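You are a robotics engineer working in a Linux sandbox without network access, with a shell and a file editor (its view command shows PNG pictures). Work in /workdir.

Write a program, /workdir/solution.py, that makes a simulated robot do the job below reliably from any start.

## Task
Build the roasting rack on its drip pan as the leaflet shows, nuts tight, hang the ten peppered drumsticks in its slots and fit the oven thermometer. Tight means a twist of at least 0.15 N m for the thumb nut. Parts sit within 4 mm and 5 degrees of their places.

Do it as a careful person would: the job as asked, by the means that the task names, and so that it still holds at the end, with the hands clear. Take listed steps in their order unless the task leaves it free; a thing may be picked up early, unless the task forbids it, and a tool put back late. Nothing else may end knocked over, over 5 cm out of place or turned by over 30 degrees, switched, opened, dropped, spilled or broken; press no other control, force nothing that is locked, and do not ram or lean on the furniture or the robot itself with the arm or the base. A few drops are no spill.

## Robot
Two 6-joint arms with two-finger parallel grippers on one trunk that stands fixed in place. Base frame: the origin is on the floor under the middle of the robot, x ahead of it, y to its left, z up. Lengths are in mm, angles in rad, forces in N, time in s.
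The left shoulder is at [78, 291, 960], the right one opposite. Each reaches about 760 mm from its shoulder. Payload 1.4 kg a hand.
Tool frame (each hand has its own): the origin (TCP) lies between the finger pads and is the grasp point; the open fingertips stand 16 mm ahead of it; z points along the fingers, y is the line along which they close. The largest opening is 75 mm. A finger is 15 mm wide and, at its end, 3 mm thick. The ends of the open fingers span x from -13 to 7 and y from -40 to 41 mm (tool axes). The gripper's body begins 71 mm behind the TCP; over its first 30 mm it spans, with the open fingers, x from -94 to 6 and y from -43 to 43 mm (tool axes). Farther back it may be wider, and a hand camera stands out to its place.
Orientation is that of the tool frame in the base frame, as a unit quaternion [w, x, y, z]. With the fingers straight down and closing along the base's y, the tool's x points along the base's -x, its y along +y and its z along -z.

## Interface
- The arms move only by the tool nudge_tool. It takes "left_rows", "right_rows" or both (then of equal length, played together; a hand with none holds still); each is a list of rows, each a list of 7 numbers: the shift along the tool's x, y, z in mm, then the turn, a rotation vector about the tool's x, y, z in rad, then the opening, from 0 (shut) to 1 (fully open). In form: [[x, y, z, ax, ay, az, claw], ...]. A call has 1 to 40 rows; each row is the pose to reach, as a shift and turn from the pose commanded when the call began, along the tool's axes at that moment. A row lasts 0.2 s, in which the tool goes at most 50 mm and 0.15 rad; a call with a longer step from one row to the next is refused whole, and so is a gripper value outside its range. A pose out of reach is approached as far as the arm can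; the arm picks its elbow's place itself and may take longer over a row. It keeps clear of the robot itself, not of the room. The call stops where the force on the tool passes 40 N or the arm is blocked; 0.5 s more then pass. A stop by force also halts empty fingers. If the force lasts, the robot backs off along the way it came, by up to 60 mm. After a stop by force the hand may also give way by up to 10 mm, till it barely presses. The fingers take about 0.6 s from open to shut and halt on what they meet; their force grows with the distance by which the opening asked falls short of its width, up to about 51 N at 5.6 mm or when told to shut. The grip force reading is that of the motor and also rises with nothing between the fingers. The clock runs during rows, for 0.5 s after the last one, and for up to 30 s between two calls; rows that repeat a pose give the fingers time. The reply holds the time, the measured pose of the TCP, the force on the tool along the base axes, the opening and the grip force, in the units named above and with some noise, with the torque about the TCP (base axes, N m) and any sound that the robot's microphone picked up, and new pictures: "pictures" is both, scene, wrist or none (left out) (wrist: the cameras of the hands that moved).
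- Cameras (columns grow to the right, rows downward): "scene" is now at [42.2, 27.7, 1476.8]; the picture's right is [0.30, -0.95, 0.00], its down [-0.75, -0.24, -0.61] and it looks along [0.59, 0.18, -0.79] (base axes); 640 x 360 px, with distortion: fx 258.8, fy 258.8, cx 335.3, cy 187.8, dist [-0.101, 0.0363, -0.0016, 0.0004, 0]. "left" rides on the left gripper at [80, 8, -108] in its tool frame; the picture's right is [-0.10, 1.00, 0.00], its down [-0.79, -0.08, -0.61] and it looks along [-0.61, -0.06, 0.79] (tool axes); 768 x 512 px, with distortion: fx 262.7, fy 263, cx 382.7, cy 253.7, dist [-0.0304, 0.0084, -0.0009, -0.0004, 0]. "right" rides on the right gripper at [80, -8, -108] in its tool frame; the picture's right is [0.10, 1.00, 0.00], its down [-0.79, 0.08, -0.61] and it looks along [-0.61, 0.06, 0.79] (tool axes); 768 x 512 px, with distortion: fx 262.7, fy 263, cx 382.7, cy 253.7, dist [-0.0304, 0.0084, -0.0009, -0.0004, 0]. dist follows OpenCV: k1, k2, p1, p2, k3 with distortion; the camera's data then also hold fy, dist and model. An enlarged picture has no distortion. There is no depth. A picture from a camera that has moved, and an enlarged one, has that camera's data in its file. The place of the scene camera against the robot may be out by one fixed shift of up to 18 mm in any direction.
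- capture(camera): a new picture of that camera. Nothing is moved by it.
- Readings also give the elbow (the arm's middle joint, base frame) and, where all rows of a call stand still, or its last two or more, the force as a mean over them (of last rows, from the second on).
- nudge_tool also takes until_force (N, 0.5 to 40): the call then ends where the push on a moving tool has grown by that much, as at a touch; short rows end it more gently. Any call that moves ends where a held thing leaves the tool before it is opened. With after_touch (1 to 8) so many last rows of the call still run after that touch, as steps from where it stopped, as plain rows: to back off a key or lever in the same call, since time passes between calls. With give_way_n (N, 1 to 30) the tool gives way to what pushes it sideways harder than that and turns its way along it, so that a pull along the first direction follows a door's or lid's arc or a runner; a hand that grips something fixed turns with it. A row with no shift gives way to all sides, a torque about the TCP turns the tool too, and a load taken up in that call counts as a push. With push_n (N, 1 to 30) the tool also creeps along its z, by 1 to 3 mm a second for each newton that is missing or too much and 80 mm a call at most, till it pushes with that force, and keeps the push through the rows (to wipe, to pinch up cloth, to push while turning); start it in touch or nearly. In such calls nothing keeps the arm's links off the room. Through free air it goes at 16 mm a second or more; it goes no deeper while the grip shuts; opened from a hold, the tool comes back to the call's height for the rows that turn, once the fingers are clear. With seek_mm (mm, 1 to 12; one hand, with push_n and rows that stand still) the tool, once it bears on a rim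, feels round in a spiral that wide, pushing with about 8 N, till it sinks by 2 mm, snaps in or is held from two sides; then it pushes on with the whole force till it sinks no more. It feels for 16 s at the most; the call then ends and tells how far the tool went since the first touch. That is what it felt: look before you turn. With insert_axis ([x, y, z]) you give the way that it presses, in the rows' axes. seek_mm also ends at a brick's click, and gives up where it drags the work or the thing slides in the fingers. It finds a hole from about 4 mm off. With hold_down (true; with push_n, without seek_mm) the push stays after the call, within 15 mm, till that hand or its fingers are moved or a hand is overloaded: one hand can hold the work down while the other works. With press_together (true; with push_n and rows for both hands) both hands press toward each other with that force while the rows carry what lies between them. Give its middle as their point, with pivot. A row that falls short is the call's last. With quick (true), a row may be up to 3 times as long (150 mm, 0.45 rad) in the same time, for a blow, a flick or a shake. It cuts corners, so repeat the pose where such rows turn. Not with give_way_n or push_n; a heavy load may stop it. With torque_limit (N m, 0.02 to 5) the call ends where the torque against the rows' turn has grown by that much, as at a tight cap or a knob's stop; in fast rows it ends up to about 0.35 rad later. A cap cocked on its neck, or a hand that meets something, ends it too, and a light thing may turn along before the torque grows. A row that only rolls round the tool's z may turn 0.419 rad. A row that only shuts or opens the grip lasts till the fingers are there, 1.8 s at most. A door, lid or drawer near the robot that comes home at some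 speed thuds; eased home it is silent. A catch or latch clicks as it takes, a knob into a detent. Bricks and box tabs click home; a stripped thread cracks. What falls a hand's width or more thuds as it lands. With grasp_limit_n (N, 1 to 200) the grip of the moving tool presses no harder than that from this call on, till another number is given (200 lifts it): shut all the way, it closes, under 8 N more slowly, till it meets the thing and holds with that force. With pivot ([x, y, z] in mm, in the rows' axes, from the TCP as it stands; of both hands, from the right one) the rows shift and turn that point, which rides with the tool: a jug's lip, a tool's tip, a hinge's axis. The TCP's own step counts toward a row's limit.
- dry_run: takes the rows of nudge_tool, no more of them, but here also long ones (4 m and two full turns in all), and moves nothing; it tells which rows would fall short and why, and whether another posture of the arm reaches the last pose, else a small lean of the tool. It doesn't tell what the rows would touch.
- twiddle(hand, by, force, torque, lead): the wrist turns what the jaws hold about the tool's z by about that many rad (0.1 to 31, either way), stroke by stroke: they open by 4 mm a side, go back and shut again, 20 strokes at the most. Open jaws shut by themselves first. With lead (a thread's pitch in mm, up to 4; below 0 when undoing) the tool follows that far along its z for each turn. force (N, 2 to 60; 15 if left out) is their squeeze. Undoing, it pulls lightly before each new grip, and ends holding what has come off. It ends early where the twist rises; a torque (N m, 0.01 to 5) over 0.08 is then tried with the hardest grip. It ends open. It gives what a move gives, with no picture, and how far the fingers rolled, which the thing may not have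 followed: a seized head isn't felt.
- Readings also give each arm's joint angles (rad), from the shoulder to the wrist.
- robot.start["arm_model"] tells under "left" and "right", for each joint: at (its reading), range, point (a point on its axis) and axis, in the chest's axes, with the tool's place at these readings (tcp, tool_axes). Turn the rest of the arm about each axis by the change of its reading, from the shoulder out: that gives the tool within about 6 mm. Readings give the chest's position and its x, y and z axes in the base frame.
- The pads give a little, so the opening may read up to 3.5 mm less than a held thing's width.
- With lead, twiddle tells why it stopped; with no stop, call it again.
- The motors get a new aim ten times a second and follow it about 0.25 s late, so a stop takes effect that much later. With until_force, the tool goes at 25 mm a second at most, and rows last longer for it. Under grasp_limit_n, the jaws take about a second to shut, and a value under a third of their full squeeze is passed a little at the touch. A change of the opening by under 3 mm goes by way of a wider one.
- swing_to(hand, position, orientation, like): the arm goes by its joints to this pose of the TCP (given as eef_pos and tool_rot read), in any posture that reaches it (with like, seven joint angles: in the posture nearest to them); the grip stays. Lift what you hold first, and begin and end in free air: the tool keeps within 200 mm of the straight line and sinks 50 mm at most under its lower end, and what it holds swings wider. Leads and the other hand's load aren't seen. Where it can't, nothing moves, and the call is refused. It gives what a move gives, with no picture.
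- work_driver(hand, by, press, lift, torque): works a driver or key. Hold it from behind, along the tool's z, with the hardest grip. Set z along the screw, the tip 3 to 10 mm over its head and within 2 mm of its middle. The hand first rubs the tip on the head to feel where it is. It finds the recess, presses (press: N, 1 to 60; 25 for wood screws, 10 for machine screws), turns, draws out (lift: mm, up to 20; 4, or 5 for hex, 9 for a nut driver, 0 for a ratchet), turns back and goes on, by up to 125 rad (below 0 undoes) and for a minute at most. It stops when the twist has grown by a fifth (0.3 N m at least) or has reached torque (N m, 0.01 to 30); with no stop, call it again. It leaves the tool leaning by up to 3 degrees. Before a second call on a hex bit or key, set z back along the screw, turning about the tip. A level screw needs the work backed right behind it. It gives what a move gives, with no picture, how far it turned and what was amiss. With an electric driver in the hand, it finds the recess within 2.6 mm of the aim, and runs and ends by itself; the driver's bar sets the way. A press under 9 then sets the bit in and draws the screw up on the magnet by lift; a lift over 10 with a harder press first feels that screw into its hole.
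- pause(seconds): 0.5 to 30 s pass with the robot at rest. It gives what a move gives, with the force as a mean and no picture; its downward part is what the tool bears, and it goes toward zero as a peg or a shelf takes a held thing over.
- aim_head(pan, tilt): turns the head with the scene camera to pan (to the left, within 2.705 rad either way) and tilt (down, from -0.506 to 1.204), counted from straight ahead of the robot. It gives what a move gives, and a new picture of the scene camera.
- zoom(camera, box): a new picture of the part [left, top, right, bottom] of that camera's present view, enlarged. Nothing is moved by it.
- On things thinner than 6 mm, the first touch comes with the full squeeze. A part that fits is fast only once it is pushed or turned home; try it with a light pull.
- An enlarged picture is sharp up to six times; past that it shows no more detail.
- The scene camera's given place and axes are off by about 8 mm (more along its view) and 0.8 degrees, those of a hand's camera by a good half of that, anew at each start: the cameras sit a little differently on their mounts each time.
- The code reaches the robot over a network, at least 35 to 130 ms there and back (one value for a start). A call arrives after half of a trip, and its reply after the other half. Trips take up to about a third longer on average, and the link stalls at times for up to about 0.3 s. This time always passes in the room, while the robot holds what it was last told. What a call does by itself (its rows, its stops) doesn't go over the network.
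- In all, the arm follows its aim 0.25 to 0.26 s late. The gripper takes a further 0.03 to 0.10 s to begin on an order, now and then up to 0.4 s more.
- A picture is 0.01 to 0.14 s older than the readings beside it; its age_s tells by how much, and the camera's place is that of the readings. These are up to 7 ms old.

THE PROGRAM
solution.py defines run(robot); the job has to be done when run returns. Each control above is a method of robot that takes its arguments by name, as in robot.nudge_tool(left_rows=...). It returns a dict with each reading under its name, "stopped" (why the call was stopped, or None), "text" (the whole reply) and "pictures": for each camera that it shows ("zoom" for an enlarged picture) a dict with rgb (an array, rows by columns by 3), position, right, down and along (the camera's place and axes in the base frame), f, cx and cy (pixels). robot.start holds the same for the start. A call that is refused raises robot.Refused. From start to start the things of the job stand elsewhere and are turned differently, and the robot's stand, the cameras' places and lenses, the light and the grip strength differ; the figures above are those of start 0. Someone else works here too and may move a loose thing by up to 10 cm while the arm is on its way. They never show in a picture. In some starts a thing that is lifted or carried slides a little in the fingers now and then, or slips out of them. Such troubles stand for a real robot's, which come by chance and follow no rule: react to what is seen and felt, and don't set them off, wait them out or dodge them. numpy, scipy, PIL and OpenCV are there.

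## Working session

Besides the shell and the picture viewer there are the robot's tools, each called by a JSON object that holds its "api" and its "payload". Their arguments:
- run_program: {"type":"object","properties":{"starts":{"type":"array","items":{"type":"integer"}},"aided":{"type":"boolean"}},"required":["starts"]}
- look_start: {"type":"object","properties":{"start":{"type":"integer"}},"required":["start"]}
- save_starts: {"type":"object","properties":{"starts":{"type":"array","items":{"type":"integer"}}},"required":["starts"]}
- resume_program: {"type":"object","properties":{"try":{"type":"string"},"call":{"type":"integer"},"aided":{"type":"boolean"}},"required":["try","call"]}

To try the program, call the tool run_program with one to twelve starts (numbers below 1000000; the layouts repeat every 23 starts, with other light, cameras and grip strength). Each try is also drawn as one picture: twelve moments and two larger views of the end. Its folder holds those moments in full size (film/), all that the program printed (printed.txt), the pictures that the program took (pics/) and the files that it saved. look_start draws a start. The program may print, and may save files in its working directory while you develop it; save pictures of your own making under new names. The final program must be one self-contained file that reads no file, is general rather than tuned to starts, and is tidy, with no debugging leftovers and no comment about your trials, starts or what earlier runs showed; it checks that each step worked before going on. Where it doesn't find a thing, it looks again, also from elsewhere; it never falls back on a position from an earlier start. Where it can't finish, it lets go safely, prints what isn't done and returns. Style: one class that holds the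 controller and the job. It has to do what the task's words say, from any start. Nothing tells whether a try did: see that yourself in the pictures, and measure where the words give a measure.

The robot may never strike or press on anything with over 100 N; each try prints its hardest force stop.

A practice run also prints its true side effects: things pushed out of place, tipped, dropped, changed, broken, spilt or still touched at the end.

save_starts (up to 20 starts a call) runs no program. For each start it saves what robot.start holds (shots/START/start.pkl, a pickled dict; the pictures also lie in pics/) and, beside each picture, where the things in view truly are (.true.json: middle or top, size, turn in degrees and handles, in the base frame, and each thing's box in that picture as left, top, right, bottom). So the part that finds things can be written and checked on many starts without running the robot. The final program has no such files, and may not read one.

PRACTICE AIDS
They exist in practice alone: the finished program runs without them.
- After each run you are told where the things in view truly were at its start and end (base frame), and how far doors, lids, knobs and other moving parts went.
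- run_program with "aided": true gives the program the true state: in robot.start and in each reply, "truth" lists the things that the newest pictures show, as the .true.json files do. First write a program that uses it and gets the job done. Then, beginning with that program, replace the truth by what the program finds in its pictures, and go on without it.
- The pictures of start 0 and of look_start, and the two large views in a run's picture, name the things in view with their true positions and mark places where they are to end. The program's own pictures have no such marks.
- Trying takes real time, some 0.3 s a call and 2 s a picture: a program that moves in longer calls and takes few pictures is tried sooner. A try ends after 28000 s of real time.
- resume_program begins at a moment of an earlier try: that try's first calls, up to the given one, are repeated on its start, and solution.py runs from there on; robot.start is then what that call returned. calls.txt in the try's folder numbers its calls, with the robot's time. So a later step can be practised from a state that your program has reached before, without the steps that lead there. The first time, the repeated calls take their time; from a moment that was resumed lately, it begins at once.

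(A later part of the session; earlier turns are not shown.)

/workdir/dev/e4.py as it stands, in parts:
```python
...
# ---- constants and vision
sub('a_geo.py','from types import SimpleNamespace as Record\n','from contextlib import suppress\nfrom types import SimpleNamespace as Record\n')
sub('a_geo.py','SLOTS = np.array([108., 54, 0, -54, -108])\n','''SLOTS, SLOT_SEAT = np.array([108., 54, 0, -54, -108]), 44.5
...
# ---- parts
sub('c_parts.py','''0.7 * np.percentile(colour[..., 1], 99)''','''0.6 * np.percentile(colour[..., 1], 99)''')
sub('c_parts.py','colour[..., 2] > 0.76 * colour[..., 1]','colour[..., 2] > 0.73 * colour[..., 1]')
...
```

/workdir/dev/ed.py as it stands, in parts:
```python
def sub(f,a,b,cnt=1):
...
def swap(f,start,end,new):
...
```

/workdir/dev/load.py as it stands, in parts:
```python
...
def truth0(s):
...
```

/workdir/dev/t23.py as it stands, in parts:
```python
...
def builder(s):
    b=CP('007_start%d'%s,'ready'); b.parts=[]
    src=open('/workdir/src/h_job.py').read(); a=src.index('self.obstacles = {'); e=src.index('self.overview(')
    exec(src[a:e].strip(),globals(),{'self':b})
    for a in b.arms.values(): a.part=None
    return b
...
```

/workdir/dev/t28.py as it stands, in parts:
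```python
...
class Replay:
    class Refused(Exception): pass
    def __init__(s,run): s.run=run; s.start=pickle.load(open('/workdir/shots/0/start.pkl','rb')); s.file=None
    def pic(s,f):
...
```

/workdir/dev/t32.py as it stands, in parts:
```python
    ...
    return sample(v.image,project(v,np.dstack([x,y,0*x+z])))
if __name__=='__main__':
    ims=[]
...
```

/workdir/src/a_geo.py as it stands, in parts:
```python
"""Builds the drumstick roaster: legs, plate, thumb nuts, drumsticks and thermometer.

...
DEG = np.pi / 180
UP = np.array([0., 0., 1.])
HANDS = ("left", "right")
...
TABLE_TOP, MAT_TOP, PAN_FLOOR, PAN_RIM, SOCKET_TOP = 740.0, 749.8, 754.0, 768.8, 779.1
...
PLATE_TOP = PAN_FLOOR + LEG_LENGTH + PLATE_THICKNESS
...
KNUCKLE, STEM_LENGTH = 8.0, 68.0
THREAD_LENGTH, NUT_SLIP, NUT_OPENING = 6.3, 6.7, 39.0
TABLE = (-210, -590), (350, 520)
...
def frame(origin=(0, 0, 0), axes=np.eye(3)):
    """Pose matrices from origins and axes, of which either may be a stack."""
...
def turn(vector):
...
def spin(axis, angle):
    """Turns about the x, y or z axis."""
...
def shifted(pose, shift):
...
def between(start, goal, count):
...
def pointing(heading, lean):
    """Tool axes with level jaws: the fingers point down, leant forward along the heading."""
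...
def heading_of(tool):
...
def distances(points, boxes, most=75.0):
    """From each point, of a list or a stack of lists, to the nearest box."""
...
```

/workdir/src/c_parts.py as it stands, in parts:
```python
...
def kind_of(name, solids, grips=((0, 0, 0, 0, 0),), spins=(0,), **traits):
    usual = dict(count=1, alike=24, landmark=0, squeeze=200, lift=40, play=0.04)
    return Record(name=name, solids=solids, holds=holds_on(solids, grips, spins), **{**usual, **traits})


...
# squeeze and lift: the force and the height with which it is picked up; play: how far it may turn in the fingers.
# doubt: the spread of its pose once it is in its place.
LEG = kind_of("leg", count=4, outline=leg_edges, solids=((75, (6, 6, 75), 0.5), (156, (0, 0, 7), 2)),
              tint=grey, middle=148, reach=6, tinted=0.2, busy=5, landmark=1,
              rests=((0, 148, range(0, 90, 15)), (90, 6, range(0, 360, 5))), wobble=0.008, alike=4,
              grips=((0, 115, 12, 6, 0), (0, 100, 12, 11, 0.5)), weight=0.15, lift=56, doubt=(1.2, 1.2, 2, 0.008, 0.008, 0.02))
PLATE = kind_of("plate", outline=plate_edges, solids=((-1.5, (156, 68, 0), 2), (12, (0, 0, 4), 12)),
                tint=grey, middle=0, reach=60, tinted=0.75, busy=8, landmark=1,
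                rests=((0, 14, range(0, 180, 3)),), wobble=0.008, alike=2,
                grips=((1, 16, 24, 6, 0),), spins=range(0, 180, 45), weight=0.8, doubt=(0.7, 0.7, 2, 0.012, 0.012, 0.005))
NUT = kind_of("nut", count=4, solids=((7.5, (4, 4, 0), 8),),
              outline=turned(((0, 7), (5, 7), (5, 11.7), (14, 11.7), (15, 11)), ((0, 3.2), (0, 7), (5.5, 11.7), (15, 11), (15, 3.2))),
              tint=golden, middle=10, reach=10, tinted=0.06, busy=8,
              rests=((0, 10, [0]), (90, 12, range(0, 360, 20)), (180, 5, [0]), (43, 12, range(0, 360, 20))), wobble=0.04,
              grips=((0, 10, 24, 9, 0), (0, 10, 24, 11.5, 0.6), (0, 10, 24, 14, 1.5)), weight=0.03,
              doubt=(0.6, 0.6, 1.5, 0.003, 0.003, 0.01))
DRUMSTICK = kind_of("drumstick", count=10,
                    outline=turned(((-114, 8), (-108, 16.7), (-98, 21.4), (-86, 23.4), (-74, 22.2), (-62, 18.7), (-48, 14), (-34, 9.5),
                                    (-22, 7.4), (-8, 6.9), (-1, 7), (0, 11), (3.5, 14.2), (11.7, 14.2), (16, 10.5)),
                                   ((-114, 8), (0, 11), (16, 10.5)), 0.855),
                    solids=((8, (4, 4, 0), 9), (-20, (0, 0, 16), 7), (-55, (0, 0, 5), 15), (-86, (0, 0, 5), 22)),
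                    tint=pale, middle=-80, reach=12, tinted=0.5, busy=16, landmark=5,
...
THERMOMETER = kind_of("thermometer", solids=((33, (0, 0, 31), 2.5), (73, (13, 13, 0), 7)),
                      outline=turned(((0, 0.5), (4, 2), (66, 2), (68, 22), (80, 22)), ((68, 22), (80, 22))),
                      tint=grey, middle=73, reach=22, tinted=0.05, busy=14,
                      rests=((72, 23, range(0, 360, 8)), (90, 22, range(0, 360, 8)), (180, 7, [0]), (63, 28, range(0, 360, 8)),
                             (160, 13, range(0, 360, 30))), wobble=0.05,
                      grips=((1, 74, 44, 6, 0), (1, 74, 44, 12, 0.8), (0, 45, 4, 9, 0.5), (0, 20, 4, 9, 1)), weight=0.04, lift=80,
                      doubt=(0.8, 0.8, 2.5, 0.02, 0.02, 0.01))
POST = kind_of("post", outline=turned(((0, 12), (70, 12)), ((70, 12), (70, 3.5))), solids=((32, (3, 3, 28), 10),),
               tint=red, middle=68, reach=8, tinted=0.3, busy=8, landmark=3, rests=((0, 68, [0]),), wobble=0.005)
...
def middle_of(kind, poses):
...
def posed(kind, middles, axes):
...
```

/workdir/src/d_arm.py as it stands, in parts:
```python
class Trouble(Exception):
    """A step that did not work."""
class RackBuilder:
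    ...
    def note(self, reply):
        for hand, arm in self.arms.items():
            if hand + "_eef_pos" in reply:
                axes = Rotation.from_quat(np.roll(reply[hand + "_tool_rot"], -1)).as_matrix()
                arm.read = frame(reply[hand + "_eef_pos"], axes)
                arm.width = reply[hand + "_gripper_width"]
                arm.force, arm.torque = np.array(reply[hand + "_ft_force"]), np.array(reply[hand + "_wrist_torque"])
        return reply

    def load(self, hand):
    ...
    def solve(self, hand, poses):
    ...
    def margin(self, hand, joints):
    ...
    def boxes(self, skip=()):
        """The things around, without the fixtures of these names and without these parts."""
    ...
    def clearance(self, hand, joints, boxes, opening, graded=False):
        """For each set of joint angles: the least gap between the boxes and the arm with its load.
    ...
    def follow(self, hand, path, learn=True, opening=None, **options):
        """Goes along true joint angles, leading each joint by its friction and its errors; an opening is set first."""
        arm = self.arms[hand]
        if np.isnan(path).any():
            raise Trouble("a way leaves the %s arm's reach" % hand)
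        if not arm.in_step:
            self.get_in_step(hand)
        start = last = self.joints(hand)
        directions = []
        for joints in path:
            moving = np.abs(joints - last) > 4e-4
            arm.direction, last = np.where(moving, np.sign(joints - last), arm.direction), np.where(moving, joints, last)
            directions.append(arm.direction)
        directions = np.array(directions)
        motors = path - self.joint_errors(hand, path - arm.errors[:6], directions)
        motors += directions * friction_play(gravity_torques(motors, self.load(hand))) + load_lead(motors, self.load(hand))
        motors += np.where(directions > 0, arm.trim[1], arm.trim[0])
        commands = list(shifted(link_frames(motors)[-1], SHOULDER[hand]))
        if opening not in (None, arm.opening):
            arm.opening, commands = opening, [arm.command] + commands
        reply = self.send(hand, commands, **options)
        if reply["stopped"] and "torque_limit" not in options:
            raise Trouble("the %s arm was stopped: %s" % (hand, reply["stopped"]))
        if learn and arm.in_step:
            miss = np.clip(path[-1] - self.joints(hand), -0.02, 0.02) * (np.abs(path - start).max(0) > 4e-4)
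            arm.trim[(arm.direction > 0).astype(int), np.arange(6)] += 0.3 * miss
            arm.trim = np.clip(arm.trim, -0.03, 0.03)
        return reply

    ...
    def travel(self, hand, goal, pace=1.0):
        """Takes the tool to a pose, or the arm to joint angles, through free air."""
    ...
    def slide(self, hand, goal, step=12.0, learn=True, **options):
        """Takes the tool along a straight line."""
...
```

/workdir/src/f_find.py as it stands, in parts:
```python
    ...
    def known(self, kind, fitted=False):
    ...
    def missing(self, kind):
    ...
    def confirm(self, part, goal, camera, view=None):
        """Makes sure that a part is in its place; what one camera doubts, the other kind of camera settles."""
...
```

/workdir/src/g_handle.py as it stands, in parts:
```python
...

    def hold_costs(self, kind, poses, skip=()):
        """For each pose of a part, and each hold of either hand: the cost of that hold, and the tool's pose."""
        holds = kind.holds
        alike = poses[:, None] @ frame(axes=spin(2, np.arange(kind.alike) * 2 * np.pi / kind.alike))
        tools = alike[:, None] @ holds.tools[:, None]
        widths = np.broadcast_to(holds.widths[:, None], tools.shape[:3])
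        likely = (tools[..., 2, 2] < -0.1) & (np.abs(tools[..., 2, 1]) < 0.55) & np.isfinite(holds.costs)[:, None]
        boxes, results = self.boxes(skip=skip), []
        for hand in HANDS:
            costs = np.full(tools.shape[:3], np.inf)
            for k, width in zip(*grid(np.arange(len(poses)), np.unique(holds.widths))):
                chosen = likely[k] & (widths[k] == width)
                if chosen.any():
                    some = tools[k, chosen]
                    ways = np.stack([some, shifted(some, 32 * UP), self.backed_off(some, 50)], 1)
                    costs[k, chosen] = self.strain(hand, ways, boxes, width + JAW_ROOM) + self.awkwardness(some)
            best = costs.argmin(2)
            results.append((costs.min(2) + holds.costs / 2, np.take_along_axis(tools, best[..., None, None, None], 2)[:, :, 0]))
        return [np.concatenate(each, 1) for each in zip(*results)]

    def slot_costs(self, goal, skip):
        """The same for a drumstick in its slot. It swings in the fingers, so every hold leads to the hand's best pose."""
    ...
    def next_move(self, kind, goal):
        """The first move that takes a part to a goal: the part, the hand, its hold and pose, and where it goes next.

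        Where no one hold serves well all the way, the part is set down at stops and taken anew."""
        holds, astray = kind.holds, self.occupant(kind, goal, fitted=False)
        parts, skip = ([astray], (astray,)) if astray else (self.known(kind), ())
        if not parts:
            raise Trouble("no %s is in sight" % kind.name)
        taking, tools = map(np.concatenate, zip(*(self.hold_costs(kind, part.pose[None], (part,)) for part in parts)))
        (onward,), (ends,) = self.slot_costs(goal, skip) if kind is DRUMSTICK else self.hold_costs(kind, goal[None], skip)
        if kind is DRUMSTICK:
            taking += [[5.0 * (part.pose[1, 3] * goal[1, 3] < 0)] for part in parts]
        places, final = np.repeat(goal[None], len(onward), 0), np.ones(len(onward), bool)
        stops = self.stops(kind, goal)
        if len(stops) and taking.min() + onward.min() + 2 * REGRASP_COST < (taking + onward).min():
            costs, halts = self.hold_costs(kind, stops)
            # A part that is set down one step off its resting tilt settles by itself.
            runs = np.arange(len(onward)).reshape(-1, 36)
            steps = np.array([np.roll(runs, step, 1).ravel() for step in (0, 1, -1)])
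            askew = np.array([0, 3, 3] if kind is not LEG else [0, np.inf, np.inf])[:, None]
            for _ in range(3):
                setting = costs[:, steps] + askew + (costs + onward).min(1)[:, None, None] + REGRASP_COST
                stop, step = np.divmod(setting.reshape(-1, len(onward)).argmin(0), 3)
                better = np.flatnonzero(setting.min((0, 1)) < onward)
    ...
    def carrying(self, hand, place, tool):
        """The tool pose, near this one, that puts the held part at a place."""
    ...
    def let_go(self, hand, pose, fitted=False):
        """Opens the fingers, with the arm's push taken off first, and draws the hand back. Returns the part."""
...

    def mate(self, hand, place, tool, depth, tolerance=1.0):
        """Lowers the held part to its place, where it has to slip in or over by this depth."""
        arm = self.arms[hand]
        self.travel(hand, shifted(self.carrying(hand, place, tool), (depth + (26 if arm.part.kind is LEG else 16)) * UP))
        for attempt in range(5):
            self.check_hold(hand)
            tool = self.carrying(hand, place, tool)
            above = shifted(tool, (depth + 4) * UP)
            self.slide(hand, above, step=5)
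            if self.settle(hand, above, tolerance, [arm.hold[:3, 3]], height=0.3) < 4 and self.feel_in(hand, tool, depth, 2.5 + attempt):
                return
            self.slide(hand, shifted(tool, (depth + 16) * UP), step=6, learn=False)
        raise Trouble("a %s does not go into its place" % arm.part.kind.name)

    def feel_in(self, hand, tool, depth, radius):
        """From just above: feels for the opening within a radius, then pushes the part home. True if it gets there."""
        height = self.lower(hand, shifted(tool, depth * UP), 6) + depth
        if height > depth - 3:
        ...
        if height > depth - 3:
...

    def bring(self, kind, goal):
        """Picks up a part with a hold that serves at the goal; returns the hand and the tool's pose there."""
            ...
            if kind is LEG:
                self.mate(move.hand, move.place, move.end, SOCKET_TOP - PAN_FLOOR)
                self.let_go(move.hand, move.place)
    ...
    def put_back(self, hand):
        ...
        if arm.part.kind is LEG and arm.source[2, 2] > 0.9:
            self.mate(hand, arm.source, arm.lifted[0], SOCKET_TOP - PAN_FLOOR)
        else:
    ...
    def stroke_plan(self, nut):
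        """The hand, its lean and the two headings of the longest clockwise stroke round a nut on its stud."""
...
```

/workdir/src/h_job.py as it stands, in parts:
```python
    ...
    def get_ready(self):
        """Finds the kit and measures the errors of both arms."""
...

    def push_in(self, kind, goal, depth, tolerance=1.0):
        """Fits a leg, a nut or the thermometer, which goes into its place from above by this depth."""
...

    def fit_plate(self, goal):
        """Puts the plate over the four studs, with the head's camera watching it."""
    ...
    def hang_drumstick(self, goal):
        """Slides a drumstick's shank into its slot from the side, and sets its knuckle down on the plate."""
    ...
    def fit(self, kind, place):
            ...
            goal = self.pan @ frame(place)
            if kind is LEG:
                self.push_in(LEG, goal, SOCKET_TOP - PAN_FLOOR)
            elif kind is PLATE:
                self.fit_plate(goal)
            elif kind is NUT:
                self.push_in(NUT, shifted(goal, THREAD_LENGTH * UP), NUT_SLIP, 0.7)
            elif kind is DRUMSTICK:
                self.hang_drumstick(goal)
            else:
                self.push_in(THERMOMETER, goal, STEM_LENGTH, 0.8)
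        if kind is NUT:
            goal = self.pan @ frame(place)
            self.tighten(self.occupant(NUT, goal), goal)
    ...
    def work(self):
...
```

```bash
cd /workdir/dev; cat > mock.py <<'E'
from load import *
def desc(p): return '%s t%d y%d'%(middle_of(p.kind,p.pose).round().astype(int),np.arccos(np.clip(p.pose[2,2],-1,1))/DEG,np.arctan2(p.pose[1,2],p.pose[0,2])/DEG)
def hl(T): return 'h%d l%d r%d'%(heading_of(T)/DEG,np.arctan2(-T[2,0],-T[2,2])/DEG,np.arcsin(T[2,1])/DEG)
PANS={0:(440,130),1:(440,30),2:(440,130),3:(440,30),4:(440,80),5:(490,130),6:(390,30),7:(390,130),8:(490,30),9:(490,30),10:(490,-20),11:(490,-20),12:(490,-70),13:(490,30),14:(440,-20),15:(490,-70),16:(490,-20),17:(490,30),18:(390,80),19:(490,-20)}
class MockRobot:
    class Refused(Exception): pass
    def __init__(s):
        s.start=pickle.load(open('/workdir/shots/0/start.pkl','rb')); s.t=0; s.n=0; s.w={h:75. for h in HANDS}; s.between={h:0 for h in HANDS}; s.seated=lambda:False
        s.pose={h:frame(s.start[h+'_eef_pos'],Rotation.from_quat(np.roll(s.start[h+'_tool_rot'],-1)).as_matrix()) for h in HANDS}
    def reply(s):
        r=dict(t=s.t,stopped=None,text=''); s.n+=1
        for h in HANDS:
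            r.update({h+'_eef_pos':s.pose[h][:3,3],h+'_tool_rot':np.roll(Rotation.from_matrix(s.pose[h][:3,:3]).as_quat(),1),h+'_gripper_width':s.w[h],h+'_ft_force':[0,0,0],h+'_wrist_torque':[0,0,0]})
        return r
    def nudge_tool(s,**k):
        json.dumps(k)
        for h in HANDS:
            rows=k.get(h+'_rows')
            if rows:
                rows=np.array(rows); assert len(rows)<=40 and np.isfinite(rows).all()
                w=max(rows[-1,6]*75,s.between[h]); s.t+=0.2*len(rows)+0.6+0.8*(abs(w-s.w[h])>1)
                s.pose[h]=s.pose[h]@frame(rows[-1,:3],turn(rows[-1,3:6])); s.w[h]=w
        r=s.reply()
        if 'torque_limit' in k and s.seated(): r['stopped']='torque'
        return r
    def pause(s,seconds): s.t+=seconds; return s.reply()
    def swing_to(s,**k): json.dumps(k); return s.reply()
import load; load.friction_play=lambda t:0*t; load.load_lead=lambda j,l:0*j
class Mock(RackBuilder):
    quiet=False
    def __init__(s,n,nuts=()):
        RackBuilder.__init__(s,MockRobot()); s.n=n; s.nuts=nuts; s.pics=0; s.picks={}
        for a in s.arms.values(): a.errors[18:24]=0
    def say(s,*a):
        if not s.quiet: print('   [%ds]'%s.robot.t,*a)
    def find_site(s): s.site=frame((*PANS[s.n],0))
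    def calibrate(s,h): pass
    def look(s,h,*a,**k): s.pics+=1
    def survey(s,p): s.pics+=2; return [None]
    def sight_plate(s,v,pose,d): return Record(share=1,pose=pose)
    def sight_fitted(s,part,c,v): s.pics+=1; return Record(share=1,pose=part.pose)
    def close_look(s,h,p,*a,**k): s.pics+=2; return True
    def check_hold(s,*a,**k): s.pics+=2; return Record(share=1)
    def settle(s,*a,**k): s.robot.t+=1.5; return 0
    def tighten(s,nut,goal):
        s.robot.seated=lambda:nut.pose[2,3]<PLATE_TOP+0.01; t=s.robot.t; p=s.stroke_plan(nut)
        RackBuilder.tighten(s,nut,goal); s.say('   strokes',p.hand,'lean %d from %d span %d'%(p.lean/DEG,p.first/DEG,(p.first-p.last)/DEG),'%ds'%(s.robot.t-t))
    def recover(s):
        import traceback; s.say('RECOVER',traceback.format_exc().split('\n')[-2],[l.split(', in ')[-1] for l in traceback.format_exc().split('\n') if ', in ' in l]); RackBuilder.recover(s)
    def overview(s,kinds):
        def add(k,p): s.parts.append(Record(kind=k,pose=p,fitted=False,tight=False))
        if PLATE in kinds:
            add(PLATE,frame((0,365,764.5))); add(POST,frame((116,-367,750)))
            for x in(-35,30):
                for y in(-335,-400): add(LEG,frame((x,y,750)))
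            for x in(-141,-65,-3,73,134):
                for k in(-1,1): add(DRUMSTICK,posed(DRUMSTICK,np.array([x,k*232,768.5]),spin(2,-k*np.pi/2)@spin(1,93*DEG)))
        if THERMOMETER in kinds and s.missing(THERMOMETER):
            t=[t for t in truth0(s.n) if 'therm' in t['name']][0]; A=spin(2,(t['yaw']+180)*DEG)@spin(1,t['tilt']*DEG)
            add(THERMOMETER,frame(np.array(t['centre'])-[*PANS[s.n],0]-40*A[:,2],A))
        if NUT in kinds and s.missing(NUT):
            rs=np.random.default_rng(s.n); nuts=list(s.nuts)
            while s.missing(NUT):
                x,y,t,yaw=nuts.pop() if nuts else (rs.uniform(-190,200),rs.uniform(-500,-295),rs.choice([0,0,90,90,180]),rs.uniform(0,360))
                g=750 if abs(x)<170 and abs(y)<440 else 740
                if s.nuts or distances(np.array([[x,y,g+10.]]),s.boxes(skip=('ground',)))[0]>25: add(NUT,posed(NUT,np.array([x,y,g+{0:10,180:5,90:12}[t]]),spin(2,yaw*DEG)@spin(1,t*DEG)))
    def pick_up(s,move):
        s.robot.between[move.hand]=move.width-1; part=move.part; s.picks[part.kind.name]=s.picks.get(part.kind.name,0)+1
        if part.kind.name in SHOW: s.say('pick',move.hand,part.kind.name,desc(part),'at',move.height,hl(move.tool),'->',(move.place[:3,3]).round(),'t%d'%(np.arccos(move.place[2,2])/DEG),hl(move.end),'%.1f'%move.cost)
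        return RackBuilder.pick_up(s,move)
    def draw_back(s,h): s.robot.between[h]=23 if s.parts and any(p.kind is NUT and p.fitted and not p.tight for p in s.parts) else 0; RackBuilder.draw_back(s,h)
    def turn_nut(s,plan,*a): s.robot.between[plan.hand]=23; return RackBuilder.turn_nut(s,plan,*a)
SHOW=('nut','drumstick','thermometer')
NUTS={1:[(82,-337,0,0),(136,-315,0,0),(-19,-474,0,0),(-85,-493,0,0)],5:[(-141,-326,0,0),(68,-303,0,0),(-57,-443,0,0),(206,-374,180,0)],7:[(175,-331,0,0),(90,-476,0,0),(-20,-486,0,0),(-181,-415,90,180)],
      10:[(-42,-491,0,0),(-176,-448,0,0),(180,-400,0,0),(85,-395,0,0)],16:[(79,-320,0,0),(-129,-481,0,0),(64,-458,0,0),(-2,-399,0,0)],18:[(132,-307,0,0),(134,-444,0,0),(-121,-408,0,0),(0,-445,0,0)]}
if __name__=='__main__':
  for n in map(int,sys.argv[1:]):
    t=time.time(); b=Mock(n,NUTS.get(n,())); print(n,PANS[n])
    b.work()
    print('   sim %ds calls %d pics %d cpu %ds'%(b.robot.t,b.robot.n,b.pics,time.time()-t),b.picks,flush=True)
E
export OMP_NUM_THREADS=1 OPENBLAS_NUM_THREADS=1; (timeout 550 python mock.py 5 > /tmp/m1.txt 2>&1 &  timeout 550 python mock.py 7 > /tmp/m2.txt 2>&1; wait); cat /tmp/m1.txt /tmp/m2.txt
```

```text
5 (490, 130)
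   [58s] RECOVER load.Trouble: a pose is out of the left arm's reach ['insist', 'fit', 'push_in', 'mate', 'travel']
   [90s] RECOVER load.Trouble: a pose is out of the left arm's reach ['insist', 'fit', 'push_in', 'mate', 'travel']
   [123s] RECOVER load.Trouble: a pose is out of the left arm's reach ['insist', 'fit', 'push_in', 'mate', 'travel']
   [155s] RECOVER load.Trouble: a pose is out of the left arm's reach ['insist', 'fit', 'push_in', 'mate', 'travel']
   [187s] RECOVER load.Trouble: a pose is out of the left arm's reach ['insist', 'fit', 'push_in', 'mate', 'travel']
Stopped, since a pose is out of the left arm's reach. Not done: 4 leg, 1 plate, 4 nut, 10 drumstick, 1 thermometer.
   sim 206s calls 87 pics 24 cpu 5s {'leg': 6}
7 (390, 130)
   [209s] pick right nut [ -20 -486  750] t0 y0 at 10.0 h-15 l20 r0 -> [-100.    0.  907.] t0 h59 l20 r0 9.4
   [232s] pick left nut [-100    0  917] t0 y0 at 10.0 h-30 l29 r0 -> [143.  45. 913.] t0 h0 l29 r0 3.8
   [485s]    strokes left lean 40 from 57 span 144 222s
   [490s] pick right nut [  90 -476  750] t0 y0 at 10.0 h0 l40 r0 -> [143. -45. 913.] t0 h45 l40 r0 6.8
   [742s]    strokes left lean 40 from 41 span 132 227s
   [747s] RECOVER load.Trouble: no nut is within reach ['insist', 'fit', 'push_in', 'bring', 'next_move']
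   [747s] RECOVER load.Trouble: no nut is within reach ['insist', 'fit', 'push_in', 'bring', 'next_move']
   [747s] RECOVER load.Trouble: no nut is within reach ['insist', 'fit', 'push_in', 'bring', 'next_move']
   [747s] RECOVER load.Trouble: no nut is within reach ['insist', 'fit', 'push_in', 'bring', 'next_move']
   [747s] RECOVER load.Trouble: no nut is within reach ['insist', 'fit', 'push_in', 'bring', 'next_move']
Stopped, since no nut is within reach. Not done: 2 nut, 10 drumstick, 1 thermometer.
   sim 747s calls 276 pics 73 cpu 9s {'leg': 5, 'plate': 1, 'nut': 3}
```

```bash
cd /workdir/dev; cat > e5.py <<'E'
from ed import *
sub('c_parts.py','squeeze=200, lift=40, play=0.04)','squeeze=200, lift=40, play=0.04, depth=16, hover=16)')
sub('c_parts.py','weight=0.15, lift=56, doubt=','weight=0.15, lift=56,\n              depth=SOCKET_TOP - PAN_FLOOR, hover=24, doubt=')
sub('c_parts.py','''weight=0.03,
              doubt=''','''weight=0.03,
              depth=6.7, doubt=''')
sub('c_parts.py','''lift=80,
                      doubt=''','''lift=80,
                      depth=STEM_LENGTH, hover=12, doubt=''')
sub('c_parts.py','# doubt: the spread','# depth: how far it slips into its place; hover: the gap from which it is lined up. doubt: the spread')
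sub('a_geo.py','THREAD_LENGTH, NUT_SLIP, NUT_OPENING = 6.3, 6.7, 39.0','THREAD_LENGTH, NUT_OPENING = 6.3, 39.0')
sub('g_handle.py','def hold_costs(self, kind, poses, skip=()):','def hold_costs(self, kind, poses, skip=(), rise=32):')
sub('g_handle.py','shifted(some, 32 * UP)','shifted(some, rise * UP)')
sub('g_handle.py','''        (onward,), (ends,) = self.slot_costs(goal, skip) if kind is DRUMSTICK else self.hold_costs(kind, goal[None], skip)
        if kind is DRUMSTICK:
            taking += [[5.0 * (part.pose[1, 3] * goal[1, 3] < 0)] for part in parts]
''','''        if kind is DRUMSTICK:
            (onward,), (ends,) = self.slot_costs(goal, skip)
            taking += [[5.0 * (part.pose[1, 3] * goal[1, 3] < 0)] for part in parts]
        else:
            (onward,), (ends,) = self.hold_costs(kind, goal[None], skip, kind.depth + kind.hover)
''')
sub('g_handle.py','costs, halts = self.hold_costs(kind, stops)','costs, halts = self.hold_costs(kind, stops, rise=45 if kind is LEG else 32)')
swap('g_handle.py','    def mate(','    def feel_in(','''    def mate(self, hand, place, tool):
        """Lowers the held part to its place, which it has to slip into or over."""
        arm, kind = self.arms[hand], self.arms[hand].part.kind

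        def hovering():
            tools = shifted(self.carrying(hand, place, tool), np.linspace(kind.depth + 6, kind.depth + kind.hover, 6)[:, None] * UP)
            return tools[np.count_nonzero(self.margin(hand, self.solve(hand, tools[1:])) > 0.03)]

        self.travel(hand, hovering())
        for attempt in range(5):
            self.check_hold(hand)
            tool = self.carrying(hand, place, tool)
            above = shifted(tool, (kind.depth + 4) * UP)
            self.slide(hand, above, step=5)
            if self.settle(hand, above, 0.9, [arm.hold[:3, 3]], height=0.3) < 4 and self.feel_in(hand, tool, kind.depth, 2.5 + attempt):
                return
            self.slide(hand, hovering(), step=6, learn=False)
        raise Trouble("a %s does not go into its place" % kind.name)

''')
sub('g_handle.py','move.end, SOCKET_TOP - PAN_FLOOR)','move.end)')
sub('g_handle.py','arm.lifted[0], SOCKET_TOP - PAN_FLOOR)','arm.lifted[0])')
swap('h_job.py','    def push_in(','    def fit_plate(','''    def push_in(self, kind, goal):
        """Fits a leg, a nut or the thermometer, which go into their places from above."""
        hand, tool = self.bring(kind, goal)
        self.mate(hand, goal, tool)
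        self.confirm(self.let_go(hand, goal, fitted=True), goal, hand)

''')
swap('h_job.py','            if kind is LEG:\n                self.push_in','        if kind is NUT:\n            goal','''            if kind is PLATE:
                self.fit_plate(goal)
            elif kind is DRUMSTICK:
                self.hang_drumstick(goal)
            else:
                self.push_in(kind, shifted(goal, THREAD_LENGTH * UP) if kind is NUT else goal)
''')
sub('/workdir/dev/mock.py','(175,-331,0,0)','(183,-331,0,0)')
E
python e5.py; cat > t36.py <<'E'
from mock import *
b=Mock(7,NUTS[7]); b.get_ready(); b.overview((NUT,))
for p in b.known(NUT):
    c,t=b.hold_costs(NUT,p.pose[None],(p,)); print(desc(p),[(hl(t[0,k]),round(c[0,k],1)) for k in np.argsort(c[0])[:5]])
p=b.known(NUT)[0]; h='right'
for hd in (0,180):
  for l in range(-50,50,10):
    T=frame(middle_of(NUT,p.pose),pointing(hd*DEG,l*DEG))@frame((0,0,-9)); q=b.solve(h,T)
    print(hd,l,(q/DEG).round(),'%.2f'%b.margin(h,q),{n:round(float(b.clearance(h,q,b.obstacles[n],40,True)),1) for n in ('ground','robot')} if np.isfinite(q).all() else '')
E
python t36.py
```

```text
[-181 -415  752] t90 y180 [('h180 l-89 r0', np.float64(inf)), ('h180 l-80 r0', np.float64(inf)), ('h180 l-70 r0', np.float64(inf)), ('h180 l-60 r0', np.float64(inf)), ('h180 l-49 r0', np.float64(inf))]
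[ -20 -486  750] t0 y0 [('h-15 l0 r0', np.float64(1.7)), ('h-15 l0 r0', np.float64(1.7)), ('h-15 l-9 r0', np.float64(1.8)), ('h-15 l9 r0', np.float64(1.8)), ('h-15 l-9 r0', np.float64(1.8))]
[  90 -476  750] t0 y0 [('h0 l0 r0', np.float64(1.7)), ('h0 l0 r0', np.float64(1.8)), ('h0 l9 r0', np.float64(1.8)), ('h0 l9 r0', np.float64(1.9)), ('h0 l20 r0', np.float64(1.9))]
[ 183 -331  750] t0 y0 [('h0 l9 r0', np.float64(2.5)), ('h0 l9 r0', np.float64(2.5)), ('h0 l0 r0', np.float64(inf)), ('h0 l9 r0', np.float64(inf)), ('h0 l40 r0', np.float64(inf))]
0 -50 [  3.  58. 106.  66.  -2.   2.] 0.39 {'ground': -13.1, 'robot': 8.6}
0 -40 [  3.  49. 115.  56.  -2.   2.] 0.56 {'ground': -6.3, 'robot': 8.6}
0 -30 [  3.  39. 125.  46.  -2.   3.] 0.73 {'ground': -0.7, 'robot': 8.6}
0 -20 [  3.  30. 134.  36.  -1.   3.] 0.71 {'ground': 0.9, 'robot': 4.7}
0 -10 [  4.  20. 144.  26.  -1.   4.] 0.54 {'ground': 1.1, 'robot': -3.1}
0 0 [  4.  10. 153.  16.   0.   4.] 0.38 {'ground': 1.8, 'robot': -10.3}
0 10 [  5.   1. 163.   6.   1.   5.] 0.21 {'ground': 2.7, 'robot': -16.7}
0 20 [  7.  -8. 173.  -4.   2.   6.] 0.04 {'ground': 3.1, 'robot': -22.1}
0 30 [  9. -16. 182. -16.   4.   7.] -0.13 {'ground': 2.9, 'robot': -26.3}
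0 40 [ 12.   0. 193. -52.   8.   9.] -0.31 {'ground': 2.7, 'robot': -29.2}
180 -50 [132.  74. 175. -30.  35. -35.] 0.00 {'ground': -0.7, 'robot': -42.5}
180 -40 [  80. -217.  187.  202.   39. -103.] -2.26 {'ground': 2.2, 'robot': -32.4}
180 -30 [  33. -177.  188.  143.   16. -151.] -1.55 {'ground': 2.3, 'robot': -29.7}
180 -20 [  17.    2.  193.  -34.    6. -164.] -0.80 {'ground': 2.7, 'robot': -19.7}
180 -10 [  11.  -16.  182.    4.    2. -169.] -0.89 {'ground': 3.2, 'robot': -15.4}
180 0 [   8.   -8.  173.   15.   -0. -172.] -0.94 {'ground': 3.8, 'robot': -10.1}
180 10 [   6.    1.  163.   26.   -1. -174.] -0.97 {'ground': 3.5, 'robot': -4.5}
180 20 [   5.   10.  153.   36.   -2. -175.] -1.00 {'ground': 3.1, 'robot': 1.0}
180 30 [   4.   20.  144.   46.   -2. -176.] -1.02 {'ground': 2.9, 'robot': 7.0}
180 40 [   4.   29.  134.   56.   -2. -177.] -1.03 {'ground': 2.8, 'robot': 8.6}
```

```bash
cd /workdir; ls; ls dev src runs; wc -l src/*.py
```

```text
dev
pics
runs
shots
solution.py
src
start0
dev:
ba.py
ctl.py
dbg.py
e1.py
e2.py
e3.py
e4.py
e5.py
ed.py
kin.py
lib.py
load.py
loc0.py
logv.py
mk.py
mk.sh
mock.py
mont.py
t1.py
t10.py
t11.py
t12.py
t13.py
t14.py
t2.py
t20.py
t21.py
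t22.py
t23.py
t24.py
t25.py
t26.py
t27.py
t28.py
t29.py
t3.py
t30.py
t31.py
t32.py
t33.py
t34.py
t35.py
t36.py
t4.py
t5.py
t6.py
t7.py
t8.py
t9.py
vis0.py
x1.py
x2.py
x3.py
x4.py
x5.py

runs:
002_start1
003_start0
004_start0
005_start0
005_start1
006_start0
006_start1
006_start2
006_start3
007_start1
007_start10
007_start16
007_start18
007_start5
007_start7
008_start1
009_start1
010_start1
010_start10
010_start12
010_start3
010_start4
010_start5
010_start6
010_start7
010_start9
011_start0
011_start1
011_start10
011_start12
011_start13
011_start2
011_start4
011_start5
011_start6
011_start7
012_start1
013_start1

src:
a_geo.py
b_vis.py
c_parts.py
d_arm.py
e_look.py
f_find.py
g_handle.py
h_job.py
z_run.py
   257 src/a_geo.py
   184 src/b_vis.py
   275 src/c_parts.py
   278 src/d_arm.py
   221 src/e_look.py
   177 src/f_find.py
   356 src/g_handle.py
   137 src/h_job.py
     4 src/z_run.py
  1889 total
```

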